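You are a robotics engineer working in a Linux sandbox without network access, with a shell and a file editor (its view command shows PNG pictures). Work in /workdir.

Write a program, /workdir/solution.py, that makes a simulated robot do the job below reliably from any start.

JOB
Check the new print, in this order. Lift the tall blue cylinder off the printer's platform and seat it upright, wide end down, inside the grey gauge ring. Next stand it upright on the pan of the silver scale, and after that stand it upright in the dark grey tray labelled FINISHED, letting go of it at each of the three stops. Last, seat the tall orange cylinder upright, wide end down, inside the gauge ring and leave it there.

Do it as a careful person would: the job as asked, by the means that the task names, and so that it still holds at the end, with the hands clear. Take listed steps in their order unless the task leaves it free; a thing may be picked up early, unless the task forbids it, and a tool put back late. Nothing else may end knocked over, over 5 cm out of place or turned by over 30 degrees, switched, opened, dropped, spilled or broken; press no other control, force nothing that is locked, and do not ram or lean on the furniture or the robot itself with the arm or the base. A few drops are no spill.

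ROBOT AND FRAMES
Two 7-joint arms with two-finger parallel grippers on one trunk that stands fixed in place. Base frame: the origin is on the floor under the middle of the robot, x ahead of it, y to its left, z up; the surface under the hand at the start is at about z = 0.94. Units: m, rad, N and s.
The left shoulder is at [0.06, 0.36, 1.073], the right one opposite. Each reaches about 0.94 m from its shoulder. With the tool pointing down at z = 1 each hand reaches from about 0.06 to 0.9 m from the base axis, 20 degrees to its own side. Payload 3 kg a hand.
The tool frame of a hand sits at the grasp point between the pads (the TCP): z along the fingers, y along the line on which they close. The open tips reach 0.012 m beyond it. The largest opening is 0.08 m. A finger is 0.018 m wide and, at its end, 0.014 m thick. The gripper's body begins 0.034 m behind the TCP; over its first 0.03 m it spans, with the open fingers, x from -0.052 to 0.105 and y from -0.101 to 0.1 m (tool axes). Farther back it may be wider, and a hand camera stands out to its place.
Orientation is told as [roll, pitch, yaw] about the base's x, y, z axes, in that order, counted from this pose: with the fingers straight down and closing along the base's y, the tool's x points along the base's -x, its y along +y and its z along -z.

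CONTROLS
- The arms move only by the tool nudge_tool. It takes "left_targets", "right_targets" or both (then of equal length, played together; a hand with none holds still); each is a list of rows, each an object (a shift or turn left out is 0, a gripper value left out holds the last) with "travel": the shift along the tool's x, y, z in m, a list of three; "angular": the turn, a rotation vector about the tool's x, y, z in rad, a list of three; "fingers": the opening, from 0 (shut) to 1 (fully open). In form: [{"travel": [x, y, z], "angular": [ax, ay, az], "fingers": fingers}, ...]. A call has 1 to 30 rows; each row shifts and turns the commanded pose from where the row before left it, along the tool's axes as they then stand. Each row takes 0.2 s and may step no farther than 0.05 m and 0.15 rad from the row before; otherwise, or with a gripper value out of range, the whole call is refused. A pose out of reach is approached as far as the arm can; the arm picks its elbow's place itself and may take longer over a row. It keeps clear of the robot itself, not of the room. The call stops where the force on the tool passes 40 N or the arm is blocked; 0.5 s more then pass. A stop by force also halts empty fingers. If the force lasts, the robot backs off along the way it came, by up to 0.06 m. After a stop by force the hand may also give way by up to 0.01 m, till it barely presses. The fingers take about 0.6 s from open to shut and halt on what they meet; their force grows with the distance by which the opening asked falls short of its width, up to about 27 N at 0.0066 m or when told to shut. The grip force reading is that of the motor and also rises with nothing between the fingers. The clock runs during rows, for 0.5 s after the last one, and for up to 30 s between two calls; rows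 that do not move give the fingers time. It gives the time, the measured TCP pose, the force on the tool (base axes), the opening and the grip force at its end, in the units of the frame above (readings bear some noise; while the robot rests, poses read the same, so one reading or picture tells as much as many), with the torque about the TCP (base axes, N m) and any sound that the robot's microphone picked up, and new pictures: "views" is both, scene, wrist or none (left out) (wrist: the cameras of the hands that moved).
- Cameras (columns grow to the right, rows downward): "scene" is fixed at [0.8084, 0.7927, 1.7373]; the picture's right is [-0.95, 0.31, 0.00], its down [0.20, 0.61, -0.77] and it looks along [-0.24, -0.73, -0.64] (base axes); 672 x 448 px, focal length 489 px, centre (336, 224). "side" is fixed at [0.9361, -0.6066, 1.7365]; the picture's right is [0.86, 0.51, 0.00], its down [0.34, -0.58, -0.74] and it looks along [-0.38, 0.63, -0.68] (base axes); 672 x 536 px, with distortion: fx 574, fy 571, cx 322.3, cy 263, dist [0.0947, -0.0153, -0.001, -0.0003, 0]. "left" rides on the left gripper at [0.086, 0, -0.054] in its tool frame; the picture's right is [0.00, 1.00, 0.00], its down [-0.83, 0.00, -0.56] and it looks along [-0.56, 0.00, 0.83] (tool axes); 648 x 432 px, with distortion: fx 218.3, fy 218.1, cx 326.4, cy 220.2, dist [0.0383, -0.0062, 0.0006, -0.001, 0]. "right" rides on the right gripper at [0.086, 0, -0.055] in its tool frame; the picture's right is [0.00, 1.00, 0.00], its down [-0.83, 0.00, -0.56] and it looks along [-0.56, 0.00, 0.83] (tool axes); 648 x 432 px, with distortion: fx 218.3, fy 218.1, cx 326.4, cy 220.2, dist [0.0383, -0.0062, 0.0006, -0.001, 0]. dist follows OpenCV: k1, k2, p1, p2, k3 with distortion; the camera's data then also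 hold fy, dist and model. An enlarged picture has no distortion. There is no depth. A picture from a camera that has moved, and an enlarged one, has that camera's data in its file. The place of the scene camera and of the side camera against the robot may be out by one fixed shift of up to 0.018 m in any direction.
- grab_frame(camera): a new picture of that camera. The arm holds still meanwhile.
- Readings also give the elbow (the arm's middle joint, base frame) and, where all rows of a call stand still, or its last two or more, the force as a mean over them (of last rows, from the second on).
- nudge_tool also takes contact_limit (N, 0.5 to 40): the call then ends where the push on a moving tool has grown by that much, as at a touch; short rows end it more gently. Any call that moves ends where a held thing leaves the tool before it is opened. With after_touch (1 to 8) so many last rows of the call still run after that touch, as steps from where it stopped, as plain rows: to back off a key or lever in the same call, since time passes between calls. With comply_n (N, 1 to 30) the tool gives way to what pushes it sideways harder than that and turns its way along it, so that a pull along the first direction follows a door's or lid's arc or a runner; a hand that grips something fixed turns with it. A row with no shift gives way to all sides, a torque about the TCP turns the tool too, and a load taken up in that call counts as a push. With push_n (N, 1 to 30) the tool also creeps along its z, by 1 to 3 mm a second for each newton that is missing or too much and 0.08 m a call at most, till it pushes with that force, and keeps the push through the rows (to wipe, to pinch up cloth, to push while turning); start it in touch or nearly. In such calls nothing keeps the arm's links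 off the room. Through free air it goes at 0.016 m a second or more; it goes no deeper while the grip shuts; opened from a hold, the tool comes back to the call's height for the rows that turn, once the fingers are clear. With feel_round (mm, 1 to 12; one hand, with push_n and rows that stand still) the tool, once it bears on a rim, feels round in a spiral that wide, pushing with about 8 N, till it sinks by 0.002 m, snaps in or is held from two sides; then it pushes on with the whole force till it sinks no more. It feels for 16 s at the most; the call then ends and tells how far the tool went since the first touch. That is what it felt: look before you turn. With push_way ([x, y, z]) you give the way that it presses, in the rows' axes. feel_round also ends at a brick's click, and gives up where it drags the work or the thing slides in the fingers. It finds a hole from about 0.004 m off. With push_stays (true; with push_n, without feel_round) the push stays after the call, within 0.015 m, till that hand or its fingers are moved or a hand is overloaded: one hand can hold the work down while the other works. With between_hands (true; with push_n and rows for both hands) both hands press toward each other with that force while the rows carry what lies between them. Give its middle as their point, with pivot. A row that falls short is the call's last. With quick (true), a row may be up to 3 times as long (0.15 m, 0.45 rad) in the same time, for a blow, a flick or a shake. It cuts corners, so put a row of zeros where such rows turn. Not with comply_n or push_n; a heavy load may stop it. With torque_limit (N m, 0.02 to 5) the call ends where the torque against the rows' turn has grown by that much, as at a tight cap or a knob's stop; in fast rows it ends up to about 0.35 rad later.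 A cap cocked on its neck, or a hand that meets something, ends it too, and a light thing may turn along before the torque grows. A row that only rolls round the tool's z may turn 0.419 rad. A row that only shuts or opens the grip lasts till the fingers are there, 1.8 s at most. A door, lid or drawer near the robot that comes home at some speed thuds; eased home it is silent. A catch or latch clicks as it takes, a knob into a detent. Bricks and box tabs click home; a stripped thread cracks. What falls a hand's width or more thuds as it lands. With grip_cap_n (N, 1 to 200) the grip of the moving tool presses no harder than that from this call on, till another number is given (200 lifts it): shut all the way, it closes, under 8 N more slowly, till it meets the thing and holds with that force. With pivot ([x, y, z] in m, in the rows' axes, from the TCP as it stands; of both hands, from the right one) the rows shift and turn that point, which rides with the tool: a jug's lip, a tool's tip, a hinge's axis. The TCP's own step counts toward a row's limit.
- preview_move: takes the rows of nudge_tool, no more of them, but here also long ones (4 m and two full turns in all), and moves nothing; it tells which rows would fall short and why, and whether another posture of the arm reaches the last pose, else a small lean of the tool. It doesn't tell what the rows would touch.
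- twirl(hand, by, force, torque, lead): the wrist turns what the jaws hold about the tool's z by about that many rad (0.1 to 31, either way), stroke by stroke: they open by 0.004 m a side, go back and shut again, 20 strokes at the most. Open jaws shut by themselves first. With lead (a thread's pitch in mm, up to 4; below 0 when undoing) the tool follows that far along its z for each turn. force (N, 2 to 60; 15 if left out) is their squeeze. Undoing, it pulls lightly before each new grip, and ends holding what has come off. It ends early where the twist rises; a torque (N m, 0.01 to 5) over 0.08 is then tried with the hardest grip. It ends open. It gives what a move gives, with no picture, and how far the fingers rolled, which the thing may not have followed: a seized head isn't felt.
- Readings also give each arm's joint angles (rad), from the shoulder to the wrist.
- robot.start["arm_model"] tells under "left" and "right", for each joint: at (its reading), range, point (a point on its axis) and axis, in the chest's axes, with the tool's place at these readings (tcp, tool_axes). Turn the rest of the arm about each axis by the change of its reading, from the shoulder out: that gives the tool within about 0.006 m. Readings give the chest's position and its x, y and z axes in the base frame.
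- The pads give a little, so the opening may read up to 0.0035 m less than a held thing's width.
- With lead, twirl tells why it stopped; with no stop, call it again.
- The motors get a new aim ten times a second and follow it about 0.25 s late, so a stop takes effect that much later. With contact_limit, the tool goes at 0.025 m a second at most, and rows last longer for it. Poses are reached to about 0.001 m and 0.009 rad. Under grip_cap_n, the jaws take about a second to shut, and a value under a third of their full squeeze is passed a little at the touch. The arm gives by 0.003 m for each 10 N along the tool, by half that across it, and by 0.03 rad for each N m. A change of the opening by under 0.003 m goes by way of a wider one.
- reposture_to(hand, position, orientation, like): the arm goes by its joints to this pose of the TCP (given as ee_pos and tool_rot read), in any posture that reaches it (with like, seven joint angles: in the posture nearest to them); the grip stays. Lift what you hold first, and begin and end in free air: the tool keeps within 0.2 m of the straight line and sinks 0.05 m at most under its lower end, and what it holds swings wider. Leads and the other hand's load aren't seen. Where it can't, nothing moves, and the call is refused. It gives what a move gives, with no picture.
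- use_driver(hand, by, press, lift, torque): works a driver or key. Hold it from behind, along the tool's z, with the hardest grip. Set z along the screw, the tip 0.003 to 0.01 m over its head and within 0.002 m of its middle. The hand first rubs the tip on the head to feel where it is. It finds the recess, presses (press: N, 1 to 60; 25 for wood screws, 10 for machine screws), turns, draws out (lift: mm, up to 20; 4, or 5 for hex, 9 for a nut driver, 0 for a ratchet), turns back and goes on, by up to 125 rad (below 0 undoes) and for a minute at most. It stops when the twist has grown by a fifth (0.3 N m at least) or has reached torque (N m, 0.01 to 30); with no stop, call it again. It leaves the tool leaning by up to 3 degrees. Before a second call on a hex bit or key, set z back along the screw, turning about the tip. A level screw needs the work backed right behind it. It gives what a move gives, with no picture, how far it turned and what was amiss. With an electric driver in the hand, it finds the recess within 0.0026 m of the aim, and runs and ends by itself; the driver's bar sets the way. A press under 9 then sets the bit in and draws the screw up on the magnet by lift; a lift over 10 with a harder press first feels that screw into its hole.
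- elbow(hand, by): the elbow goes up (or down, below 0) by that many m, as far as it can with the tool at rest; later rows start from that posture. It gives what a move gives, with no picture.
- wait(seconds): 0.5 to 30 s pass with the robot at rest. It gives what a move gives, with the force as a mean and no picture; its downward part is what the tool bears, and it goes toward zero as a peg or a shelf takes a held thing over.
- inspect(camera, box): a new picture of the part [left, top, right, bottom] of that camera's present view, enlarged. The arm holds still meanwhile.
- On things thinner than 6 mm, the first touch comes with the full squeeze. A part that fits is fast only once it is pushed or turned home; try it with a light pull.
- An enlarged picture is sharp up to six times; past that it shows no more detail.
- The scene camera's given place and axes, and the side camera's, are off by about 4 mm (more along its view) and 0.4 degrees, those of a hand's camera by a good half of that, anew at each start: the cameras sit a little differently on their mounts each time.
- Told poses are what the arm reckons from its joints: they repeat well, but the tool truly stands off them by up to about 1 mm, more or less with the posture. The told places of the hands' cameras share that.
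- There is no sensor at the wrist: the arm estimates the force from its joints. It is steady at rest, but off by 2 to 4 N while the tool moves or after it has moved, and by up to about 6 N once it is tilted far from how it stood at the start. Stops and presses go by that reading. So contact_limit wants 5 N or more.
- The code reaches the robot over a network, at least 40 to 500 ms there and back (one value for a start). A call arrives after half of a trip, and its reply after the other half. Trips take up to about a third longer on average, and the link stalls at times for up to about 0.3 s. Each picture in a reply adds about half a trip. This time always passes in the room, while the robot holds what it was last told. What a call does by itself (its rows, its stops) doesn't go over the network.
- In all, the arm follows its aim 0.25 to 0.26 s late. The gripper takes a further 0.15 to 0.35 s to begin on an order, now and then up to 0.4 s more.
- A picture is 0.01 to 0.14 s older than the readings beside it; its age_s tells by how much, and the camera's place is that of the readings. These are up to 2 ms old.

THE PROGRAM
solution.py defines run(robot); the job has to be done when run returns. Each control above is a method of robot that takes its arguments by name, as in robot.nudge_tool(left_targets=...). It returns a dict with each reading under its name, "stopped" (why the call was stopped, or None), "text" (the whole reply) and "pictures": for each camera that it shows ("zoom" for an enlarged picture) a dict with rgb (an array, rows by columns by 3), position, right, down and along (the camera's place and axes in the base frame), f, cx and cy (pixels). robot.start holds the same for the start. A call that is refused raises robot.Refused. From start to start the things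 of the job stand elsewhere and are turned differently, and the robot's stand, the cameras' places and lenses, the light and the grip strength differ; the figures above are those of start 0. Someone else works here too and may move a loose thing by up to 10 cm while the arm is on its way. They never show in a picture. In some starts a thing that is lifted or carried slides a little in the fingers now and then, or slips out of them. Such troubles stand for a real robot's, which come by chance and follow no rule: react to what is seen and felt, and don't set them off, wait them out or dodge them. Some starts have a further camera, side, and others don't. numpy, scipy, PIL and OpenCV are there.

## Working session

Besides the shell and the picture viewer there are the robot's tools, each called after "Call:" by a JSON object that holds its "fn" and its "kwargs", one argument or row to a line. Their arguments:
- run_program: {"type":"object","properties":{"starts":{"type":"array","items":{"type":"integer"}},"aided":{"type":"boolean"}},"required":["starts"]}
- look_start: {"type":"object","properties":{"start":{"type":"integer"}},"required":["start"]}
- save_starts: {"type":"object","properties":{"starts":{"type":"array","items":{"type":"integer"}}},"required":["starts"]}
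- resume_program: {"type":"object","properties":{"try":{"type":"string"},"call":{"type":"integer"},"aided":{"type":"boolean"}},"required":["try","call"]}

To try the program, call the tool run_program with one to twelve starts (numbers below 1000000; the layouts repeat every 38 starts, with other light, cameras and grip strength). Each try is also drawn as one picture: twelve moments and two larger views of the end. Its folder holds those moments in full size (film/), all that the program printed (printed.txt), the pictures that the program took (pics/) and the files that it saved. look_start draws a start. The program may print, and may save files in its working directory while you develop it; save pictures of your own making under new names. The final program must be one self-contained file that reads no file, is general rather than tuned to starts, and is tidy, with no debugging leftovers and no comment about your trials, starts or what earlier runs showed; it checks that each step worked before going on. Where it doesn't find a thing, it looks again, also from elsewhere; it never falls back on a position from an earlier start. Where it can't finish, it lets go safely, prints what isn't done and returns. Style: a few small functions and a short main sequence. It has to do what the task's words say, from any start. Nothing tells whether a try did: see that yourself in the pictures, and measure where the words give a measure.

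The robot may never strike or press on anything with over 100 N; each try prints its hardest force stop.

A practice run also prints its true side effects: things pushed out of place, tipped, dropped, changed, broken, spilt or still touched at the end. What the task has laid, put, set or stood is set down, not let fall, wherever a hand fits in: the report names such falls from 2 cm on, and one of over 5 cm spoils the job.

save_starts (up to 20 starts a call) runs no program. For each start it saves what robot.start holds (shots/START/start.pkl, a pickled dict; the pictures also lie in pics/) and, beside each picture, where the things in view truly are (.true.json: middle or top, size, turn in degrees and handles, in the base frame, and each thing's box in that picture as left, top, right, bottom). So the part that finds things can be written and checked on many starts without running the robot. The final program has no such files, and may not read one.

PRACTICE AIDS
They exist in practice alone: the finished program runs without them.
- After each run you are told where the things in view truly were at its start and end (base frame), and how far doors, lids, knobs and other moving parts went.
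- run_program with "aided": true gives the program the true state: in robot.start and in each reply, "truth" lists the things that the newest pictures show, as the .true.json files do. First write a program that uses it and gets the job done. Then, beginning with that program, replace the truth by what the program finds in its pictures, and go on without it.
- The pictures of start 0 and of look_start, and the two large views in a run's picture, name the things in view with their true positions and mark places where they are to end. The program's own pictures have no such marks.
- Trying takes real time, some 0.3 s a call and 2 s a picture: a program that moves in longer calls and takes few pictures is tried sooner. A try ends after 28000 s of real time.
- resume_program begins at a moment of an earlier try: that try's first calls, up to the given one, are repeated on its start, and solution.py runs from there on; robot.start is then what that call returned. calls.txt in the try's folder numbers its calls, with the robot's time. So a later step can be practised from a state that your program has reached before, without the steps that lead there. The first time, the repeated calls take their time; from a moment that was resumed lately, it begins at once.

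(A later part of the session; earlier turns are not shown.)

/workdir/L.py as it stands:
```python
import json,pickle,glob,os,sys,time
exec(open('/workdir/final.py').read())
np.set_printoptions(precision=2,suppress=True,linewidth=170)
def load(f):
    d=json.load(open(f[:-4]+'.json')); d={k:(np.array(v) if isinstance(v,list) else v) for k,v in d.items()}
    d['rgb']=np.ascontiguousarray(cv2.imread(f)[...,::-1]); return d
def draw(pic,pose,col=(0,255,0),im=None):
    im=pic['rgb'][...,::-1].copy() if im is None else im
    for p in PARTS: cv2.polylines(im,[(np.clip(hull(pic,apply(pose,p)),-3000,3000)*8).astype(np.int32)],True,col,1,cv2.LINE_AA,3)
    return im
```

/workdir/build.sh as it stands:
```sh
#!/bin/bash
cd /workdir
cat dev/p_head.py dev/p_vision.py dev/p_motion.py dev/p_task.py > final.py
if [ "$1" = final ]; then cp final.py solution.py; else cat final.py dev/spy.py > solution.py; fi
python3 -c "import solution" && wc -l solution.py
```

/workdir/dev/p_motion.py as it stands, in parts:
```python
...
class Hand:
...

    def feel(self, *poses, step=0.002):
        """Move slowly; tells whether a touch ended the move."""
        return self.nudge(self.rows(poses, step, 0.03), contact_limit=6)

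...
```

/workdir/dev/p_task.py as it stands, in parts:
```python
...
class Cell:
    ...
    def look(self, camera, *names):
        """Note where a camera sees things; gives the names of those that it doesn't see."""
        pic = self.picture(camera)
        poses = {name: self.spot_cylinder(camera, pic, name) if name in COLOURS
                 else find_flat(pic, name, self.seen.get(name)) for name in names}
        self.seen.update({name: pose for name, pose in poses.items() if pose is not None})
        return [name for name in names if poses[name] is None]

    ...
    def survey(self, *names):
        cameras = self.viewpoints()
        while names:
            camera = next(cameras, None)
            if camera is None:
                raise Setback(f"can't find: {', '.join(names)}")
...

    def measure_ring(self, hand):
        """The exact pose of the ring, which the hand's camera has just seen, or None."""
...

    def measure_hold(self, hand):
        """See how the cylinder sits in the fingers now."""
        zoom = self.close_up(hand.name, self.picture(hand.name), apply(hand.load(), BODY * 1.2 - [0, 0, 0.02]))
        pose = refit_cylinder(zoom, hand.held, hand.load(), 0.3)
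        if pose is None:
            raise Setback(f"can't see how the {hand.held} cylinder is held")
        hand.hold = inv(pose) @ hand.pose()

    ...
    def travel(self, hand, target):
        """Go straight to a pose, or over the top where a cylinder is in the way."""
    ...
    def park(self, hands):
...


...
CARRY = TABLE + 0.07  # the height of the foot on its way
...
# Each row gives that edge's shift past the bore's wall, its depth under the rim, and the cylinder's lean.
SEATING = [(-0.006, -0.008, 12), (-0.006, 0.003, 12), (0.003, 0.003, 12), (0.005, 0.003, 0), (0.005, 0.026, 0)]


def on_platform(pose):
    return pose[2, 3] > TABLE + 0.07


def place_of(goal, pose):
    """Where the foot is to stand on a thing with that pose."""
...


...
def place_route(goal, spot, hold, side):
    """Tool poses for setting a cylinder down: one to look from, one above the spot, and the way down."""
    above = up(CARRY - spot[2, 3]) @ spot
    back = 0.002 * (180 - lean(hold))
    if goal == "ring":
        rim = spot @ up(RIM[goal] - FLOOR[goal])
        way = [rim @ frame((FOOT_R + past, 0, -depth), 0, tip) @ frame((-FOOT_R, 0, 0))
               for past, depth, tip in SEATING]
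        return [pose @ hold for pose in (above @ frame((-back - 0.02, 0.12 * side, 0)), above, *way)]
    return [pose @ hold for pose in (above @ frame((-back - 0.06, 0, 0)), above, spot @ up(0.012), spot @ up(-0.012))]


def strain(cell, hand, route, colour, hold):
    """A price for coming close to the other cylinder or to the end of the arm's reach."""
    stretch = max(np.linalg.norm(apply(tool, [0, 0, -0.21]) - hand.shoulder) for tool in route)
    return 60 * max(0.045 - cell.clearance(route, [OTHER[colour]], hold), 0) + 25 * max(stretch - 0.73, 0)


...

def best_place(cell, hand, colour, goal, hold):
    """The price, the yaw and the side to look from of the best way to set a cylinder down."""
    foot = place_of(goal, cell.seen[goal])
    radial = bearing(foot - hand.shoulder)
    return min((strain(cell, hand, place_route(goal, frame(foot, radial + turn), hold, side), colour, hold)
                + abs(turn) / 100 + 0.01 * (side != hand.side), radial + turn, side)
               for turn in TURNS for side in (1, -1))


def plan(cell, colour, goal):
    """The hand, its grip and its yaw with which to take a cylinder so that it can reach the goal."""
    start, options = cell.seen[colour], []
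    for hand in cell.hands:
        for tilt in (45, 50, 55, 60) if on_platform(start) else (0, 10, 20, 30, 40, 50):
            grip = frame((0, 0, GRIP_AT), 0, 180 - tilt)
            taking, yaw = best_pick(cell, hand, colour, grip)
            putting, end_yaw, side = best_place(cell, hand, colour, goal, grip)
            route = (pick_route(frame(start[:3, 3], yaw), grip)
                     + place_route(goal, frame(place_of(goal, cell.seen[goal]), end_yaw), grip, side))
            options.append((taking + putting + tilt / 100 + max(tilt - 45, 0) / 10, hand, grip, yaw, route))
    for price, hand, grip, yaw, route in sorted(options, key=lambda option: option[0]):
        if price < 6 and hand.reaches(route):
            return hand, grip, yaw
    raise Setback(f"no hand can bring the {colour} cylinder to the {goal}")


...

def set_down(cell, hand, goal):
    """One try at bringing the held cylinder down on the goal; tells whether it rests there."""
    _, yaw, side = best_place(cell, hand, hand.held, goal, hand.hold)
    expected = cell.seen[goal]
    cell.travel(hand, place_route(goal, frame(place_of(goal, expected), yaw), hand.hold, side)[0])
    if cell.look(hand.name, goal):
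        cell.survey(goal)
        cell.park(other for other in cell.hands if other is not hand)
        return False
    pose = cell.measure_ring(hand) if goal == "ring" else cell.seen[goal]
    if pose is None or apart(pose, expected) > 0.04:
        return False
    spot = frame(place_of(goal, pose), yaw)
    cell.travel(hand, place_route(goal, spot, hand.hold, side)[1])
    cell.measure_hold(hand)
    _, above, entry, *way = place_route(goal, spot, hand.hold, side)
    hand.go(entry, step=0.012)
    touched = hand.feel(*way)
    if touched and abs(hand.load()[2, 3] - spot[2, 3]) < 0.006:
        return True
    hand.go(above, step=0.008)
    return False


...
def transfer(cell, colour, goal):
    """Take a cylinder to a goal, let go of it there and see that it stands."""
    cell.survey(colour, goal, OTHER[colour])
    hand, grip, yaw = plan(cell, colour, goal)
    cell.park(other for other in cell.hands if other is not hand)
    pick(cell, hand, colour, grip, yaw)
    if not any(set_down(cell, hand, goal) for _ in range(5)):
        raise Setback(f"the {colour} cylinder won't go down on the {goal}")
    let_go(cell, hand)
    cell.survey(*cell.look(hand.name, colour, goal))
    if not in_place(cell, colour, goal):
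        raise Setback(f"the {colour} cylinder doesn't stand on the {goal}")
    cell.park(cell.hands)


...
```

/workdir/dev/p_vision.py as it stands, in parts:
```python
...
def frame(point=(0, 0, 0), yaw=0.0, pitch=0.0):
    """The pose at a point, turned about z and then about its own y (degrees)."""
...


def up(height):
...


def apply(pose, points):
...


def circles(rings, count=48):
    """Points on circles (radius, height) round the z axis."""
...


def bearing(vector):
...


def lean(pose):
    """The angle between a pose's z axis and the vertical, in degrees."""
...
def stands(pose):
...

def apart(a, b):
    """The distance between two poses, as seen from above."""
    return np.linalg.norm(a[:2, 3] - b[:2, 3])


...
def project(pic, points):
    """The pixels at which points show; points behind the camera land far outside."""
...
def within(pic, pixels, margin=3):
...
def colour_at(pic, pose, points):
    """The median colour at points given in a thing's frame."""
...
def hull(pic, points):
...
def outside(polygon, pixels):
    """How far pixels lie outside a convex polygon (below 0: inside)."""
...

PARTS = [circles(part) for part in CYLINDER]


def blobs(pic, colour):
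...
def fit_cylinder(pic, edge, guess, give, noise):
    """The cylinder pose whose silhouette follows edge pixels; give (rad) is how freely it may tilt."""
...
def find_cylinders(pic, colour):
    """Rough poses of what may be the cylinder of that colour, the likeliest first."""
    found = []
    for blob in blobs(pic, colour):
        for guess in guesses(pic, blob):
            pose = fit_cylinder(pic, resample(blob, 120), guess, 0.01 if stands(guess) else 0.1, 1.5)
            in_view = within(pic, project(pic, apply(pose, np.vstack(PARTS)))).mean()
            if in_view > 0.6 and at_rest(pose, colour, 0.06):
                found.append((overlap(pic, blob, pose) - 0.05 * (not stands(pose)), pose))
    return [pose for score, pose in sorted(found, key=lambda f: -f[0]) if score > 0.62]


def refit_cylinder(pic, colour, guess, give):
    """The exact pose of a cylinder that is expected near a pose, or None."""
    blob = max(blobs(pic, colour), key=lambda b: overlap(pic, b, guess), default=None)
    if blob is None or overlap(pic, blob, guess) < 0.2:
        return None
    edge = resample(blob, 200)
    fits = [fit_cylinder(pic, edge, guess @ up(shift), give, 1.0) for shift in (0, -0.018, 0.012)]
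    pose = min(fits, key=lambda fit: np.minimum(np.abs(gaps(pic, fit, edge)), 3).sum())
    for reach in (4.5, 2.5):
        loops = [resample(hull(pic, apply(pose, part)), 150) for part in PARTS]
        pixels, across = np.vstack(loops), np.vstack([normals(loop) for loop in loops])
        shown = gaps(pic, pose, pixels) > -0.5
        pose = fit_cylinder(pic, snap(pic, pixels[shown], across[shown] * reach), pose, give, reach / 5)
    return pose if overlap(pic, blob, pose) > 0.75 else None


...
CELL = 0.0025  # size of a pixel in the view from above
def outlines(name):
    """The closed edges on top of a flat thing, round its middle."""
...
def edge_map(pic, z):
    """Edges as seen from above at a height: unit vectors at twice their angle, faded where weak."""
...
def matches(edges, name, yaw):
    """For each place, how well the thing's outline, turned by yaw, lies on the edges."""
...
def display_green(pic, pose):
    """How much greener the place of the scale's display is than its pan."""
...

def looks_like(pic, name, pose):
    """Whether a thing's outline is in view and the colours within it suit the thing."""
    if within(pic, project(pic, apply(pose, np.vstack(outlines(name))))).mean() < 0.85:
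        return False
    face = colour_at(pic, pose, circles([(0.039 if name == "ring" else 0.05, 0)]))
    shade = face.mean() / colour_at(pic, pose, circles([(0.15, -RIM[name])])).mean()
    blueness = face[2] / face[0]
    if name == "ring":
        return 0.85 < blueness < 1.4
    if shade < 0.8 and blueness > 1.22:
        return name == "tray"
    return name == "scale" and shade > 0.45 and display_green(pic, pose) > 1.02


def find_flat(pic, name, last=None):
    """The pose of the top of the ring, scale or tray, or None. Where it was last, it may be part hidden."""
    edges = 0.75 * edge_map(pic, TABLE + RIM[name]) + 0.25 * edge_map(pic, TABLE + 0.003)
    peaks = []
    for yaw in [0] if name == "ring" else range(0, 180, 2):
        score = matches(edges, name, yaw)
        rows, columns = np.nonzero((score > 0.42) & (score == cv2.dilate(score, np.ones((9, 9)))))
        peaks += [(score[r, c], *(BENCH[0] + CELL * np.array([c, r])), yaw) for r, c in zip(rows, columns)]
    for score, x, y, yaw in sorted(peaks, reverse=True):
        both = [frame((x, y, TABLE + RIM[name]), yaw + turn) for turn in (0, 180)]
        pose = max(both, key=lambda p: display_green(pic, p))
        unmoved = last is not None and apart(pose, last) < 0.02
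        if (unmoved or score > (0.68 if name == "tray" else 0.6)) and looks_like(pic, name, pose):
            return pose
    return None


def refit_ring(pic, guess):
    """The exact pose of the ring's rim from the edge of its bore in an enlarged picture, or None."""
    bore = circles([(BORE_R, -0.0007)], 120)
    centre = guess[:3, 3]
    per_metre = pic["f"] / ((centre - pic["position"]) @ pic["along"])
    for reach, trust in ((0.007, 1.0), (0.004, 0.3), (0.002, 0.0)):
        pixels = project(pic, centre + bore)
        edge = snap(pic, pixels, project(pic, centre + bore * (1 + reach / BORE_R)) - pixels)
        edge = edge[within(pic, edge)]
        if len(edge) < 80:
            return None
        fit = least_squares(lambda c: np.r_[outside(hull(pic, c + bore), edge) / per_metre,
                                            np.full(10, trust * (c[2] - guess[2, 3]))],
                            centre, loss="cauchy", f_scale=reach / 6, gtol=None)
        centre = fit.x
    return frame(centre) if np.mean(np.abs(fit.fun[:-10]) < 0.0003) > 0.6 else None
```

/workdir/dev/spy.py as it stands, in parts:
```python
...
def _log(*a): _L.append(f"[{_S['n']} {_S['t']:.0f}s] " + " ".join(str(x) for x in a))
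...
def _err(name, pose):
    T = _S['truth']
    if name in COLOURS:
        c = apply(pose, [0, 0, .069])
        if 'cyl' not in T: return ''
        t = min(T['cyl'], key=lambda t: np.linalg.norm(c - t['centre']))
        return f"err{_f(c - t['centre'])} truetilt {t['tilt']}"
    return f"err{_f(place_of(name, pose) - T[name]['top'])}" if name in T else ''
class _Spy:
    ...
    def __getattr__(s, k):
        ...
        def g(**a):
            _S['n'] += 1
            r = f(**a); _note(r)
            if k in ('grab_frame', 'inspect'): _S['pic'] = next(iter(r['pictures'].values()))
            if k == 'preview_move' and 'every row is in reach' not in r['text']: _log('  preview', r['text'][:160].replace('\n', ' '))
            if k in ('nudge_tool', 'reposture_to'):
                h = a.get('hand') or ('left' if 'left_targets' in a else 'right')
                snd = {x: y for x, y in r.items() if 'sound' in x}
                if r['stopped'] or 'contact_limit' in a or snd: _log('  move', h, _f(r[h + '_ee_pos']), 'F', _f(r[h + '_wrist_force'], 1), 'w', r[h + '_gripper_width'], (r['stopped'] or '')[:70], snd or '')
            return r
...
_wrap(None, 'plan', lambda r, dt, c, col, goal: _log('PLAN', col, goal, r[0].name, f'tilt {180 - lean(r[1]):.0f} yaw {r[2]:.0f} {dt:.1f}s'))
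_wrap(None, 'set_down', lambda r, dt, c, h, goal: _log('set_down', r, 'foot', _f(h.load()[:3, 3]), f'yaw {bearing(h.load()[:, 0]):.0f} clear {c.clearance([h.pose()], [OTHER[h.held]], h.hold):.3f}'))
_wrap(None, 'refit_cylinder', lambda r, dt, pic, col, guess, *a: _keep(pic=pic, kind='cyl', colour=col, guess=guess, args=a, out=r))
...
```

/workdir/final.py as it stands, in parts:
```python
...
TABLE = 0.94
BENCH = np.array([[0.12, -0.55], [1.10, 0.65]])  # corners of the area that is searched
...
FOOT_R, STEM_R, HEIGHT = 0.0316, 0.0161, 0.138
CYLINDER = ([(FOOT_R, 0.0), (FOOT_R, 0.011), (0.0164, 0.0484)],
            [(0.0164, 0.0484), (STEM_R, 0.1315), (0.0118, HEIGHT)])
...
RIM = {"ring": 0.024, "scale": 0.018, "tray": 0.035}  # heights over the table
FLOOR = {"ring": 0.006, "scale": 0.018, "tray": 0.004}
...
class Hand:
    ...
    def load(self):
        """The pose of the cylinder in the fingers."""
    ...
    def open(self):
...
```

View /workdir/mine/m1.png

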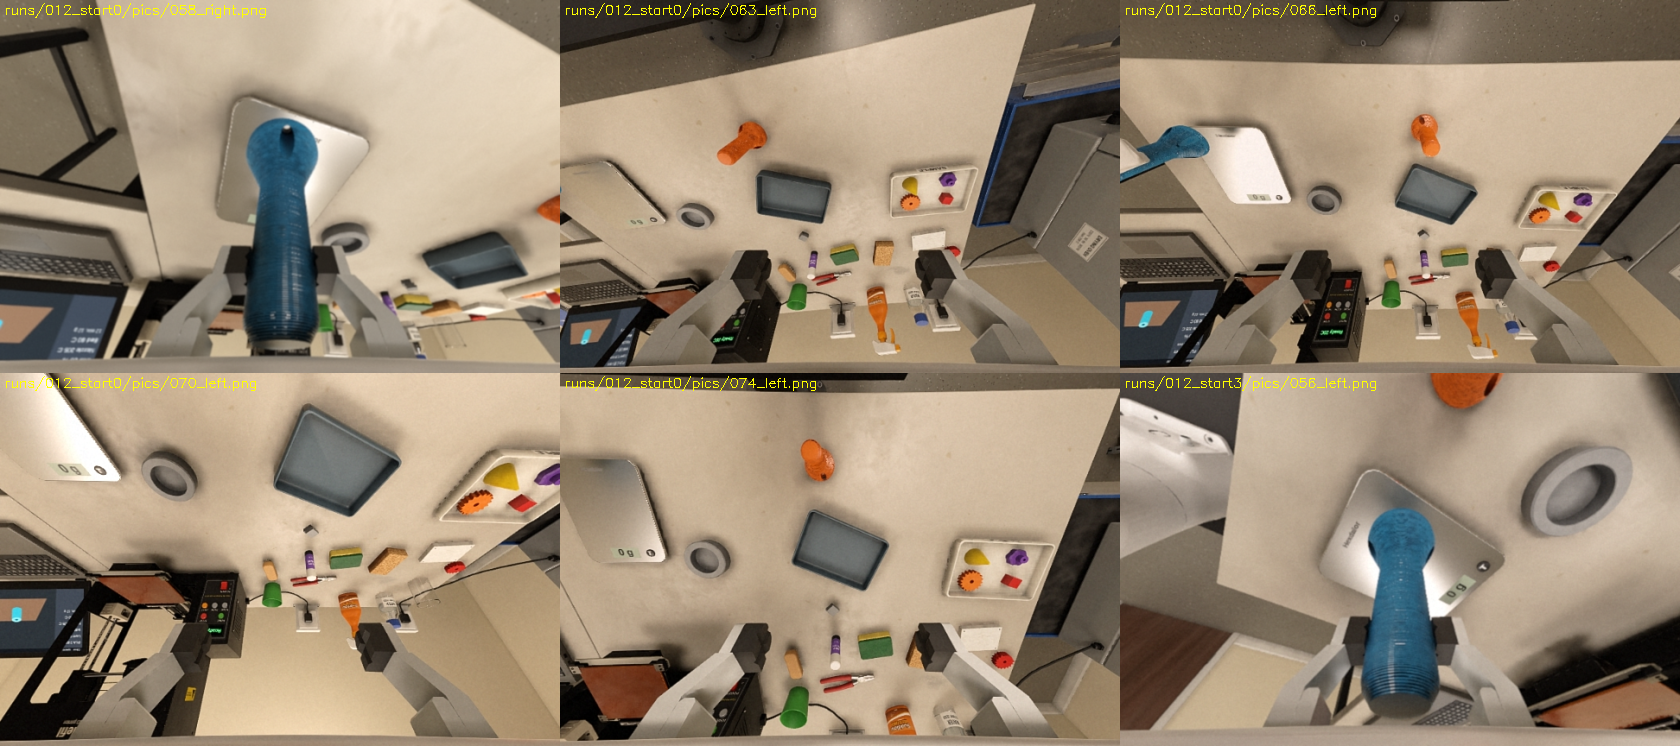

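```bash
cd /workdir && python3 - <<'E'
s=open('dev/p_vision.py').read()
old=s[s.index('    fits = [fit_cylinder(pic, edge, guess @ up(shift)'):s.index('    for reach in (4.5, 2.5)')]
s=s.replace(old,'''    pose = fit_cylinder(pic, edge, guess, give, 1.0)
    if give == UPRIGHT and not on_platform(pose):  # the ring or the tray may hide the foot
        upper = edge[outside(hull(pic, apply(pose, circles([(0.037, -0.02), (0.037, 0.025)]))), edge) > 0]
        if len(upper) > 40:
            pose = fit_cylinder(pic, upper, pose, give, 1.0)
''')
s=s.replace("0.01 if stands(guess) else 0.1","UPRIGHT if stands(guess) else LYING")
s=s.replace("PARTS = [circles(part) for part in CYLINDER]\n","PARTS = [circles(part) for part in CYLINDER]\nUPRIGHT, LYING, HELD = 0.004, 0.1, 0.3  # how freely a fit may tilt from its guess (rad)\n")
s=s.replace('''def apart(a, b):''','''def on_platform(pose):
    return pose[2, 3] > TABLE + 0.07


def apart(a, b):''')
old=s[s.index('def looks_like'):s.index('def refit_ring')]
s=s.replace(old,'''def looks_like(pic, name, pose):
    """Whether the colours within an outline suit the thing."""
    face = colour_at(pic, pose, outlines(name)[-1] * 0.85)
    shade = face.mean() / colour_at(pic, pose, circles([(0.15, -RIM[name])])).mean()
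    blueness = face[2] / face[0]
    if name == "ring":
        return 0.85 < blueness < 1.4
    if shade < 0.8 and blueness > 1.22:
        return name == "tray"
    return name == "scale" and shade > 0.45 and display_green(pic, pose) > 1.02


def find_flat(pic, name, last=None):
    """The pose of the top of the ring, scale or tray, or None. Where it was last, it may be part hidden."""
    edges = 0.75 * edge_map(pic, TABLE + RIM[name]) + 0.25 * edge_map(pic, TABLE + 0.003)
    peaks = []
    for yaw in [0] if name == "ring" else range(0, 180, 3):
        score = matches(edges, name, yaw)
        rows, columns = np.nonzero((score > 0.45) & (score == cv2.dilate(score, np.ones((9, 9)))))
        peaks += [(score[r, c], *(BENCH[0] + CELL * np.array([c, r])), yaw) for r, c in zip(rows, columns)]
    for score, x, y, yaw in sorted(peaks, reverse=True):
        both = [frame((x, y, TABLE + RIM[name]), yaw + turn) for turn in (0, 180)]
        if last is not None and apart(both[0], last) < 0.02:
            return max(both, key=lambda p: p[:, 0] @ last[:, 0])
        pose = max(both, key=lambda p: display_green(pic, p))
        in_view = within(pic, project(pic, apply(pose, outlines(name)[-1]))).mean() > 0.85
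        if in_view and score > (0.68 if name == "tray" else 0.6) and looks_like(pic, name, pose):
            return pose
    return None


''')
open('dev/p_vision.py','w').write(s)
t=open('dev/p_task.py').read()
t=t.replace("0.01 if stands(guess) else 0.1","UPRIGHT if stands(guess) else LYING").replace("hand.load(), 0.3)","hand.load(), HELD)")
t=t.replace('''def on_platform(pose):
    return pose[2, 3] > TABLE + 0.07


''','')
old=t[t.index('    above = up(CARRY - spot[2, 3]) @ spot'):t.index('def strain')]
t=t.replace(old,'''    above = up(CARRY - spot[2, 3]) @ spot
    back = 0.002 * (180 - lean(hold)) + (0.02 if goal == "ring" else 0.06)
    way = [spot @ up(0.012), spot @ up(-0.012)]
    if goal == "ring":
        rim = spot @ up(RIM[goal] - FLOOR[goal])
        way = [rim @ frame((FOOT_R + past, 0, -depth), 0, tip) @ frame((-FOOT_R, 0, 0))
               for past, depth, tip in SEATING]
    return [pose @ hold for pose in (above @ frame((-back, 0.12 * side, 0)), above, *way)]


''')
open('dev/p_task.py','w').write(t)
E
./build.sh; sed -i 's/\*v\[.args.\])/*[UPRIGHT if a==.01 else a for a in v["args"]])/' refit.py; python3 refit.py 011_start3 012_start0 012_start3 | sed 's/np.float64//g;s/array//g' | cut -d' ' -f2- | sed 's/old.*new//'
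```

```text
778 solution.py
2 blue (0.01,)  (([ 1.3,  3.6, -2.2]), (0.1), 0) 0.95
3 orange (0.01,)  (([ 2.4,  5.6, -4.4]), (0.1), 0) 0.98
8 blue (0.01,)  (([ 3.4,  4.5, -0.2]), (0.1), 0) 0.96
11 blue (0.01,)  (([ 3.7,  4.6, -0.3]), (0.5), 0) 0.95
22 blue (0.3,)  (([-2.3,  5.9,  0.3]), (1.7), 2) 0.85
28 blue (0.01,)  (([-2.4,  5. ,  0.3]), (0.2), 0) 0.85
33 blue (0.01,)  (([ 0.7,  1.8, -0. ]), (0.3), 0) 0.86
34 orange (0.01,)  (([ 2.3,  6.5, -3.7]), (0.2), 0) 0.93
38 blue (0.01,)  (([-1. ,  5.7,  0.6]), (1.4), 0) 0.96
43 blue (0.01,)  (([ 0.4,  1.8, -0.3]), (0.3), 0) 0.86
44 orange (0.01,)  (([ 2. ,  6.9, -4.4]), (0.2), 0) 0.94
48 blue (0.01,)  (([-0.2,  5.4, -3.1]), (0.7), 0) 0.97
53 blue (0.01,)  (([ 0.6,  2. , -0.1]), (0.3), 0) 0.86
54 orange (0.01,)  (([ 2.1,  6.7, -3.9]), (0.2), 0) 0.92
58 blue (0.01,)  (([-1. ,  5.5,  0.4]), (1.4), 0) 0.96
2 blue (0.01,)  (([-3.2, -3. , -2.1]), (0.2), 0) 0.95
3 orange (0.01,)  (([-1.7,  0.7,  0.4]), (0.4), 0) 0.94
9 blue (0.01,)  (([-1.8, -2.8, -1.5]), (0.2), 0) 0.95
12 blue (0.01,)  (([-1.7, -3. , -1.1]), (0.3), 0) 0.92
23 blue (0.3,)  (([-1.5, -1.9, -1.4]), (0.5), 1) 0.86
30 blue (0.01,)  (([ 0.1, -2.1, -1. ]), (0.2), 0) 0.83
33 blue (0.01,)  (([ 0.2,  0.6, -2.1]), (0.3), 0) 0.86
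35 orange (0.01,)  (([ 0.8, -0.6,  2.1]), (0.2), 0) 0.89
39 blue (0.01,)  (([-1.6, -2.9,  0.4]), (0.1), 0) 0.84
42 blue (0.01,)  (([-0.6, -2.2, -0.5]), (0.2), 0) 0.84
2 blue (0.01,)  (([ 1. ,  3.4, -2. ]), (0.1), 0) 0.94
3 orange (0.01,)  (([ 2.4,  5.5, -4.3]), (0.1), 0) 0.98
8 blue (0.01,)  (([ 3.4,  4.4, -0.3]), (0.1), 0) 0.96
11 blue (0.01,)  (([ 3.6,  4.7, -0.2]), (0.2), 0) 0.95
22 blue (0.3,)  (([-2.4,  6.5,  0.1]), (1.7), 2) 0.85
28 blue (0.01,)  (([-3.6,  3.8,  0.7]), (0.2), 0) 0.81
31 blue (0.01,)  (([-0.1,  1.7, -0.4]), (0.3), 0) 0.86
32 orange (0.01,)  (([ 2. ,  6.4, -3.8]), (0.1), 0) 0.92
36 blue (0.01,)  (([-1.7, -0.1,  1.9]), (1.2), 0) 0.96
39 blue (0.01,)  (([-2.8, -0.2,  0.6]), (0.3), 0) 0.94
```

```bash
cd /workdir && python3 - <<'E'
t=open('dev/p_task.py').read()
old=t[t.index('def best_place'):t.index('def plan(')]
t=t.replace(old,'''def ways_to_place(cell, hand, colour, goal, hold):
    """The price, the yaw and the side to look from for each way to set a cylinder down, the best first."""
    foot = place_of(goal, cell.seen[goal])
    radial = bearing(foot - hand.shoulder)
    return sorted((strain(cell, hand, place_route(goal, frame(foot, radial + turn), hold, side), colour, hold)
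                   + abs(turn) / 100 + 0.05 * (side == hand.side), radial + turn, side)
                  for turn in TURNS for side in (1, -1))


''')
t=t.replace("best_place(cell, hand, colour, goal, grip)","ways_to_place(cell, hand, colour, goal, grip)[0]")
old=t[t.index('def set_down'):t.index('    spot = frame(place_of(goal, pose), yaw)')]
t=t.replace(old,'''def set_down(cell, hand, goal, attempt):
    """One try at bringing the held cylinder down on the goal; tells whether it rests there."""
    ways = ways_to_place(cell, hand, hand.held, goal, hand.hold)
    ways = [way for way in ways if way[0] < ways[0][0] + 0.4]
    _, yaw, side = ways[attempt % len(ways)]
    expected = cell.seen[goal]
    cell.travel(hand, place_route(goal, frame(place_of(goal, expected), yaw), hand.hold, side)[0])
    if cell.look(hand.name, goal):
        cell.survey(goal)
        cell.park(other for other in cell.hands if other is not hand)
    if apart(cell.seen[goal], expected) > 0.04:
        return False
    pose = cell.measure_ring(hand) if goal == "ring" else cell.seen[goal]
    if pose is None:
        return False
''')
t=t.replace("set_down(cell, hand, goal) for _ in range(5)","set_down(cell, hand, goal, attempt) for attempt in range(6)")
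t=t.replace("(0.005, 0.026, 0)","(0.005, 0.025, 0)")
open('dev/p_task.py','w').write(t)
m=open('dev/p_motion.py').read()
m=m.replace("def feel(self, *poses, step=0.002)","def feel(self, *poses, step=0.0025)")
open('dev/p_motion.py','w').write(m)
p=open('dev/spy.py').read()
p=p.replace("lambda r, dt, c, h, goal: _log('set_down'","lambda r, dt, c, h, goal, *a: _log('set_down'").replace("(r['stopped'] or '')[:70]","(r['stopped'] or '').replace('stopped in row','STOP').replace('the force on the tool changed by as much as was asked','touch')[:90]")
p=p.replace("truetilt {t['tilt']}\"","\" + (f\"truetilt {t['tilt']}\" if t['tilt'] else '')")
open('dev/spy.py','w').write(p)
E
./build.sh
```

```text
781 solution.py
```

Call:
{"fn": "run_program", "kwargs": {
  "starts": [0,3],
  "aided": true
}}

```text
start 0: the program ran to its end; ended at 137 s after 109 calls; force stops 0; side effects: cylinder orange is still touched; picture: runs/013_start0/film.png
truly, at the start (base frame, m): cylinder middle [0.96, -0.217, 1.113], turned 90.0 degrees; gauge ring top [0.63, -0.03, 0.946], turned 90.0 degrees; bench scale pan top [0.512, -0.2, 0.958], turned 90.0 degrees; finished tray top [0.615, 0.298, 0.944], turned -113.0 degrees; cylinder middle [0.424, 0.256, 1.009], turned 110.0 degrees; finished tray middle [0.615, 0.298, 0.957], turned -113.0 degrees; bench scale middle [0.53, -0.2, 0.949], turned 90.0 degrees; bench scale tare button middle [0.616, -0.145, 0.959], slid to -0.0 (shut 0.0, open 0.002)
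truly, at the end (base frame, m): cylinder middle [0.613, 0.299, 1.013], turned 143.0 degrees; gauge ring top [0.638, -0.028, 0.946], turned 90.0 degrees; bench scale pan top [0.512, -0.2, 0.958], turned 90.0 degrees; finished tray top [0.615, 0.298, 0.944], turned -113.0 degrees; cylinder middle [0.639, -0.03, 1.079], turned 80.0 degrees; gauge ring middle [0.638, -0.028, 0.952], turned 90.0 degrees; bench scale tare button middle [0.616, -0.145, 0.959], slid to -0.0 (shut 0.0, open 0.002); bench scale middle [0.53, -0.2, 0.949], turned 90.0 degrees; printer stop key middle [0.981, -0.038, 1.112], slid to -0.0 (shut 0.0, open 0.003); printer print key middle [0.981, 0.014, 1.112], slid to -0.0 (shut 0.0, open 0.003); printer heat key middle [0.981, -0.043, 1.078], slid to -0.0 (shut 0.0, open 0.003); printer park key middle [0.981, -0.012, 1.078], slid to -0.0 (shut 0.0, open 0.003); printer home key middle [0.981, 0.019, 1.078], slid to -0.0 (shut 0.0, open 0.003); printer power switch middle [0.979, 0.005, 1.009], turned to 12.0 degrees (shut -12.0, open 12.0); finished tray middle [0.615, 0.298, 0.957], turned -113.0 degrees; cube with shifted layers middle [0.781, 0.277, 0.952], turned 136.0 degrees
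truly, parts that move: bench scale tare button slides from 0 (shut) to 2 (open) mm: -0 at the start, -0 to -0 on the way, -0 at the end; print head slides from -5 (shut) to 125 (open) mm: -0 at the start, -0 to -0 on the way, -0 at the end; filament feed lever turns from 0 (shut) to 60 (open) degrees: -0 at the start, -0 to -0 on the way, -0 at the end; print platform slides from 0 (shut) to 160 (open) mm: 0 at the start, 0 to 0 on the way, 0 at the end; upright cable chain slides from -2 (shut) to 168 (open) mm: 0 at the start, 0 to 0.1 on the way, 0.1 at the end; printer gantry slides from 0 (shut) to 168 (open) mm: 0 at the start, 0 to 0.1 on the way, 0.1 at the end; printer stop key slides from 0 (shut) to 3 (open) mm: -0 at the start, -0 to -0 on the way, -0 at the end; printer heat key slides from 0 (shut) to 3 (open) mm: -0 at the start, -0 to -0 on the way, -0 at the end
Trying again: can't see how the orange cylinder is held.
Not done: orange cylinder to the ring.

start 3: the program ran to its end; ended at 184 s after 120 calls; force stops 0; side effects: none; picture: runs/013_start3/film.png
truly, at the start (base frame, m): cylinder middle [0.86, -0.217, 1.113], turned 90.0 degrees; gauge ring top [0.53, -0.03, 0.946], turned 90.0 degrees; bench scale pan top [0.412, -0.2, 0.958], turned 90.0 degrees; finished tray top [0.579, 0.143, 0.944], turned 177.0 degrees; cylinder middle [0.357, -0.005, 1.009], turned -108.0 degrees; bench scale middle [0.43, -0.2, 0.949], turned 90.0 degrees; bench scale tare button middle [0.516, -0.145, 0.959], slid to -0.0 (shut 0.0, open 0.002); finished tray middle [0.579, 0.143, 0.957], turned 177.0 degrees; glue stick cap middle [0.79, 0.285, 1.022], turned -100.0 degrees; cube with shifted layers middle [0.681, 0.277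, 0.952], turned 136.0 degrees; gauge ring middle [0.53, -0.03, 0.952], turned 90.0 degrees; glue stick middle [0.79, 0.285, 0.982], turned -100.0 degrees
truly, at the end (base frame, m): cylinder middle [0.578, 0.14, 1.013], turned 136.0 degrees; gauge ring top [0.537, -0.022, 0.946], turned 91.0 degrees; bench scale pan top [0.412, -0.2, 0.958], turned 90.0 degrees; finished tray top [0.579, 0.143, 0.944], turned 177.0 degrees; cylinder middle [0.537, -0.022, 1.015], turned -113.0 degrees; cone middle [0.533, 0.635, 0.971], turned 136.0 degrees
truly, parts that move: bench scale tare button slides from 0 (shut) to 2 (open) mm: -0 at the start, -0 to -0 on the way, -0 at the end; print head slides from -5 (shut) to 125 (open) mm: -0 at the start, -0 to -0 on the way, -0 at the end; upright cable chain slides from -2 (shut) to 168 (open) mm: 0 at the start, 0 to 0.1 on the way, 0.1 at the end; print platform slides from 0 (shut) to 160 (open) mm: 0 at the start, 0 to 0 on the way, -0 at the end; printer gantry slides from 0 (shut) to 168 (open) mm: 0 at the start, 0 to 0.1 on the way, 0.1 at the end; printer stop key slides from 0 (shut) to 3 (open) mm: -0 at the start, -0 to -0 on the way, -0 at the end; printer heat key slides from 0 (shut) to 3 (open) mm: -0 at the start, -0 to -0 on the way, -0 at the end; printer park key slides from 0 (shut) to 3 (open) mm: -0 at the start, -0 to -0 on the way, -0 at the end
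```

```bash
cd /workdir; cat runs/013_start0/log.txt | cut -c1-220; grep -v "look\|move" runs/013_start3/log.txt
```

```text
[3 0s] look right blue:(956.9,-219.8,1042.0) err(-3.3,-3.0,-2.0)  ring:(625.0,-32.5,964.0) err(-5.0,-2.5,0.0) orange:(421.9,256.5,940.4) err(-1.7,0.6,0.4)  1.2s
[4 0s]   preview right hand would fall short: row 5 (row 5: the arm is stretched; short by 0.01 m and 0.0 rad; another posture of the arm reaches the last pose)
[5 0s] PLAN blue ring right tilt 50 yaw 9 0.3s
[9 8s] look right blue:(957.9,-219.5,1043.1) err(-2.0,-2.6,-0.9)  0.4s
[12 10s] look right blue:(957.3,-219.9,1043.2) err(-2.4,-3.2,-0.8)  0.3s
[13 14s]   move right (957.5,-220.2,1152.8) F (1.4,-0.5,0.4) w 0.0799  
[18 22s] look right ring:(625.0,-32.5,964.0) err(-5.0,-2.5,0.0) 0.2s
[20 22s] ring (632.0,-32.3,960.5)err(2.0,-2.3,-3.5)
[23 24s] hold tcp in cyl (-0.5,1.6,109.8) tilt 49.6 lean 0.9 err(-1.3,-2.6,-1.0) truetilt 1
[25 32s]   move right (635.4,-29.4,1054.5) F (0.0,-1.2,-0.9) w 0.0319 STOP 26 (right hand): touch; the commanded pose now lies on the row's line, as far along a 
[25 32s] set_down True foot (636.4,-30.2,944.7) yaw 30 clear 0.232
[29 35s] look right blue:(637.0,-29.3,944.9) err(-0.9,-1.5,-1.1)  ring:(632.5,-32.5,964.0) err(-5.5,-4.5,0.0) 0.6s
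[32 40s] look right blue:(638.1,-25.2,943.3) err(0.5,2.6,-2.7)  scale:(527.5,-205.0,958.0) err(-2.5,-5.0,0.0) orange:NONE 2.8s
[34 40s] look left orange:(424.6,255.1,941.5) err(0.8,-0.8,1.5)  0.5s
[35 40s] PLAN blue scale right tilt 10 yaw 30 0.4s
[38 47s] look right blue:(635.6,-30.0,946.1) err(-2.2,-2.1,0.1)  0.4s
[41 49s] look right blue:(636.8,-29.6,945.3) err(-1.2,-1.8,-0.7)  0.3s
[42 53s]   move right (637.2,-29.6,1057.6) F (0.1,-1.3,0.5) w 0.0799  
[47 60s] look right scale:(525.0,-202.5,958.0) err(-5.0,-2.5,0.0) 2.0s
[50 64s] hold tcp in cyl (0.6,2.1,113.2) tilt 9.8 lean 0.3 err(-0.8,-2.4,-1.2) 
[52 68s]   move right (507.5,-200.7,1069.9) F (0.5,-1.0,-0.7) w 0.0322 STOP 8 (right hand): touch; the commanded pose now lies on the row's line, as far along as 
[52 68s] set_down True foot (507.5,-203.1,956.7) yaw 19 clear 0.344
[56 71s] look right blue:(505.8,-202.3,957.4) err(-1.7,-2.3,-0.6)  scale:(527.5,-207.5,958.0) err(-2.5,-7.5,0.0) 2.6s
[59 76s] look right blue:(505.6,-200.6,957.5) err(-1.9,-0.6,-0.5)  tray:(612.5,287.5,975.0) err(-2.5,-10.5,0.0) orange:NONE 2.7s
[61 76s] look left orange:(424.6,255.1,941.5) err(0.8,-0.8,1.5)  0.5s
[62 76s] PLAN blue tray left tilt 10 yaw -52 0.4s
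[65 85s] look left blue:(508.4,-201.8,960.4) err(0.5,-1.6,2.4)  0.4s
[68 88s] look left blue:(508.6,-201.8,960.5) err(0.8,-1.6,2.5)  0.4s
[69 91s]   move left (508.7,-201.4,1073.4) F (-0.5,-2.2,-1.0) w 0.0799  
[74 98s] look left tray:(615.0,297.5,975.0) err(0.0,-0.5,0.0) 2.0s
[77 102s] hold tcp in cyl (0.1,0.1,112.4) tilt 10.0 lean 0.3 err(1.0,0.4,2.1) 
[79 106s]   move left (615.2,297.6,1058.8) F (-1.5,-1.3,0.8) w 0.0322 STOP 7 (left hand): touch; the commanded pose now lies on the row's line, as far along as  
[79 106s] set_down True foot (615.1,297.8,946.4) yaw -8 clear 0.056
[84 110s] look left blue:NONE tray:(610.0,295.0,975.0) err(-5.0,-3.0,0.0) 2.9s
[86 110s] look right blue:(612.0,299.7,944.1) err(-0.6,0.5,0.1)  0.4s
[89 115s] look right orange:NONE ring:(635.0,-30.0,964.0) err(-3.0,-2.0,0.0) blue:(611.3,297.8,944.9) err(-1.4,-1.4,0.9)  0.7s
[91 115s] look left orange:(424.9,255.1,941.9) err(1.1,-0.7,1.9)  0.5s
[92 115s] PLAN orange ring right tilt 10 yaw 59 0.7s
[95 122s] look right orange:(422.4,253.2,939.1) err(-1.2,-2.6,-0.9)  0.7s
[98 124s] look right orange:(422.9,253.4,939.2) err(-0.7,-2.4,-0.8)  0.6s
[99 128s]   move right (422.8,254.0,1051.4) F (0.7,-0.4,0.2) w 0.0799  
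[104 135s] look right ring:(635.0,-30.0,964.0) err(-3.0,-2.0,0.0) 0.2s
[106 135s] ring (637.6,-30.7,960.9)err(-0.4,-2.7,-3.1)
[109 137s] PRINT Trying again: can't see how the orange cylinder is held.
[109 137s] PRINT Not done: orange cylinder to the ring.
[109 137s] END
[4 0s] PLAN blue ring right tilt 45 yaw 10 0.4s
[19 23s] ring (528.2,-21.0,962.1)err(-1.8,9.0,-1.9)
[22 26s] hold tcp in cyl (-1.5,-4.6,112.2) tilt 45.4 lean 1.4 err(-2.1,6.3,-0.3) truetilt 1
[24 35s] set_down True foot (530.2,-17.3,945.9) yaw 65 clear 0.050
[33 43s] PLAN blue scale left tilt 0 yaw -29 0.4s
[48 70s] hold tcp in cyl (7.6,0.5,112.3) tilt 3.9 lean 3.8 err(-4.2,3.4,-0.6) 
[50 75s] set_down True foot (407.8,-200.8,959.9) yaw -58 clear 0.094
[64 95s]   preview left hand would fall short: row 3, 4, 5, 6, 7 (row 3: the arm would meet the other arm; short by 0.106 m and 0.122 rad; another posture of the arm reaches the l
[65 95s] PLAN blue tray right tilt 10 yaw 25 0.4s
[81 119s] hold tcp in cyl (-0.2,-4.1,111.4) tilt 10.2 lean 0.7 err(-0.5,5.3,-3.3) truetilt 1
[83 124s] set_down True foot (577.3,145.0,941.5) yaw 44 clear 0.108
[96 138s] PLAN orange ring right tilt 0 yaw 50 0.5s
[110 161s] ring (531.1,-19.5,958.6)err(-0.9,5.5,-5.4)
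[113 165s] hold tcp in cyl (2.2,-4.6,111.8) tilt 0.4 lean 0.3 err(-1.2,5.3,-4.4) 
[115 174s] set_down True foot (535.2,-17.1,942.8) yaw 46 clear 0.069
[120 184s] END
```

```bash
cd /workdir && python3 showfit.py 013_start0:109,83,84,98 013_start3:48,113
```

```text
(no output)
```

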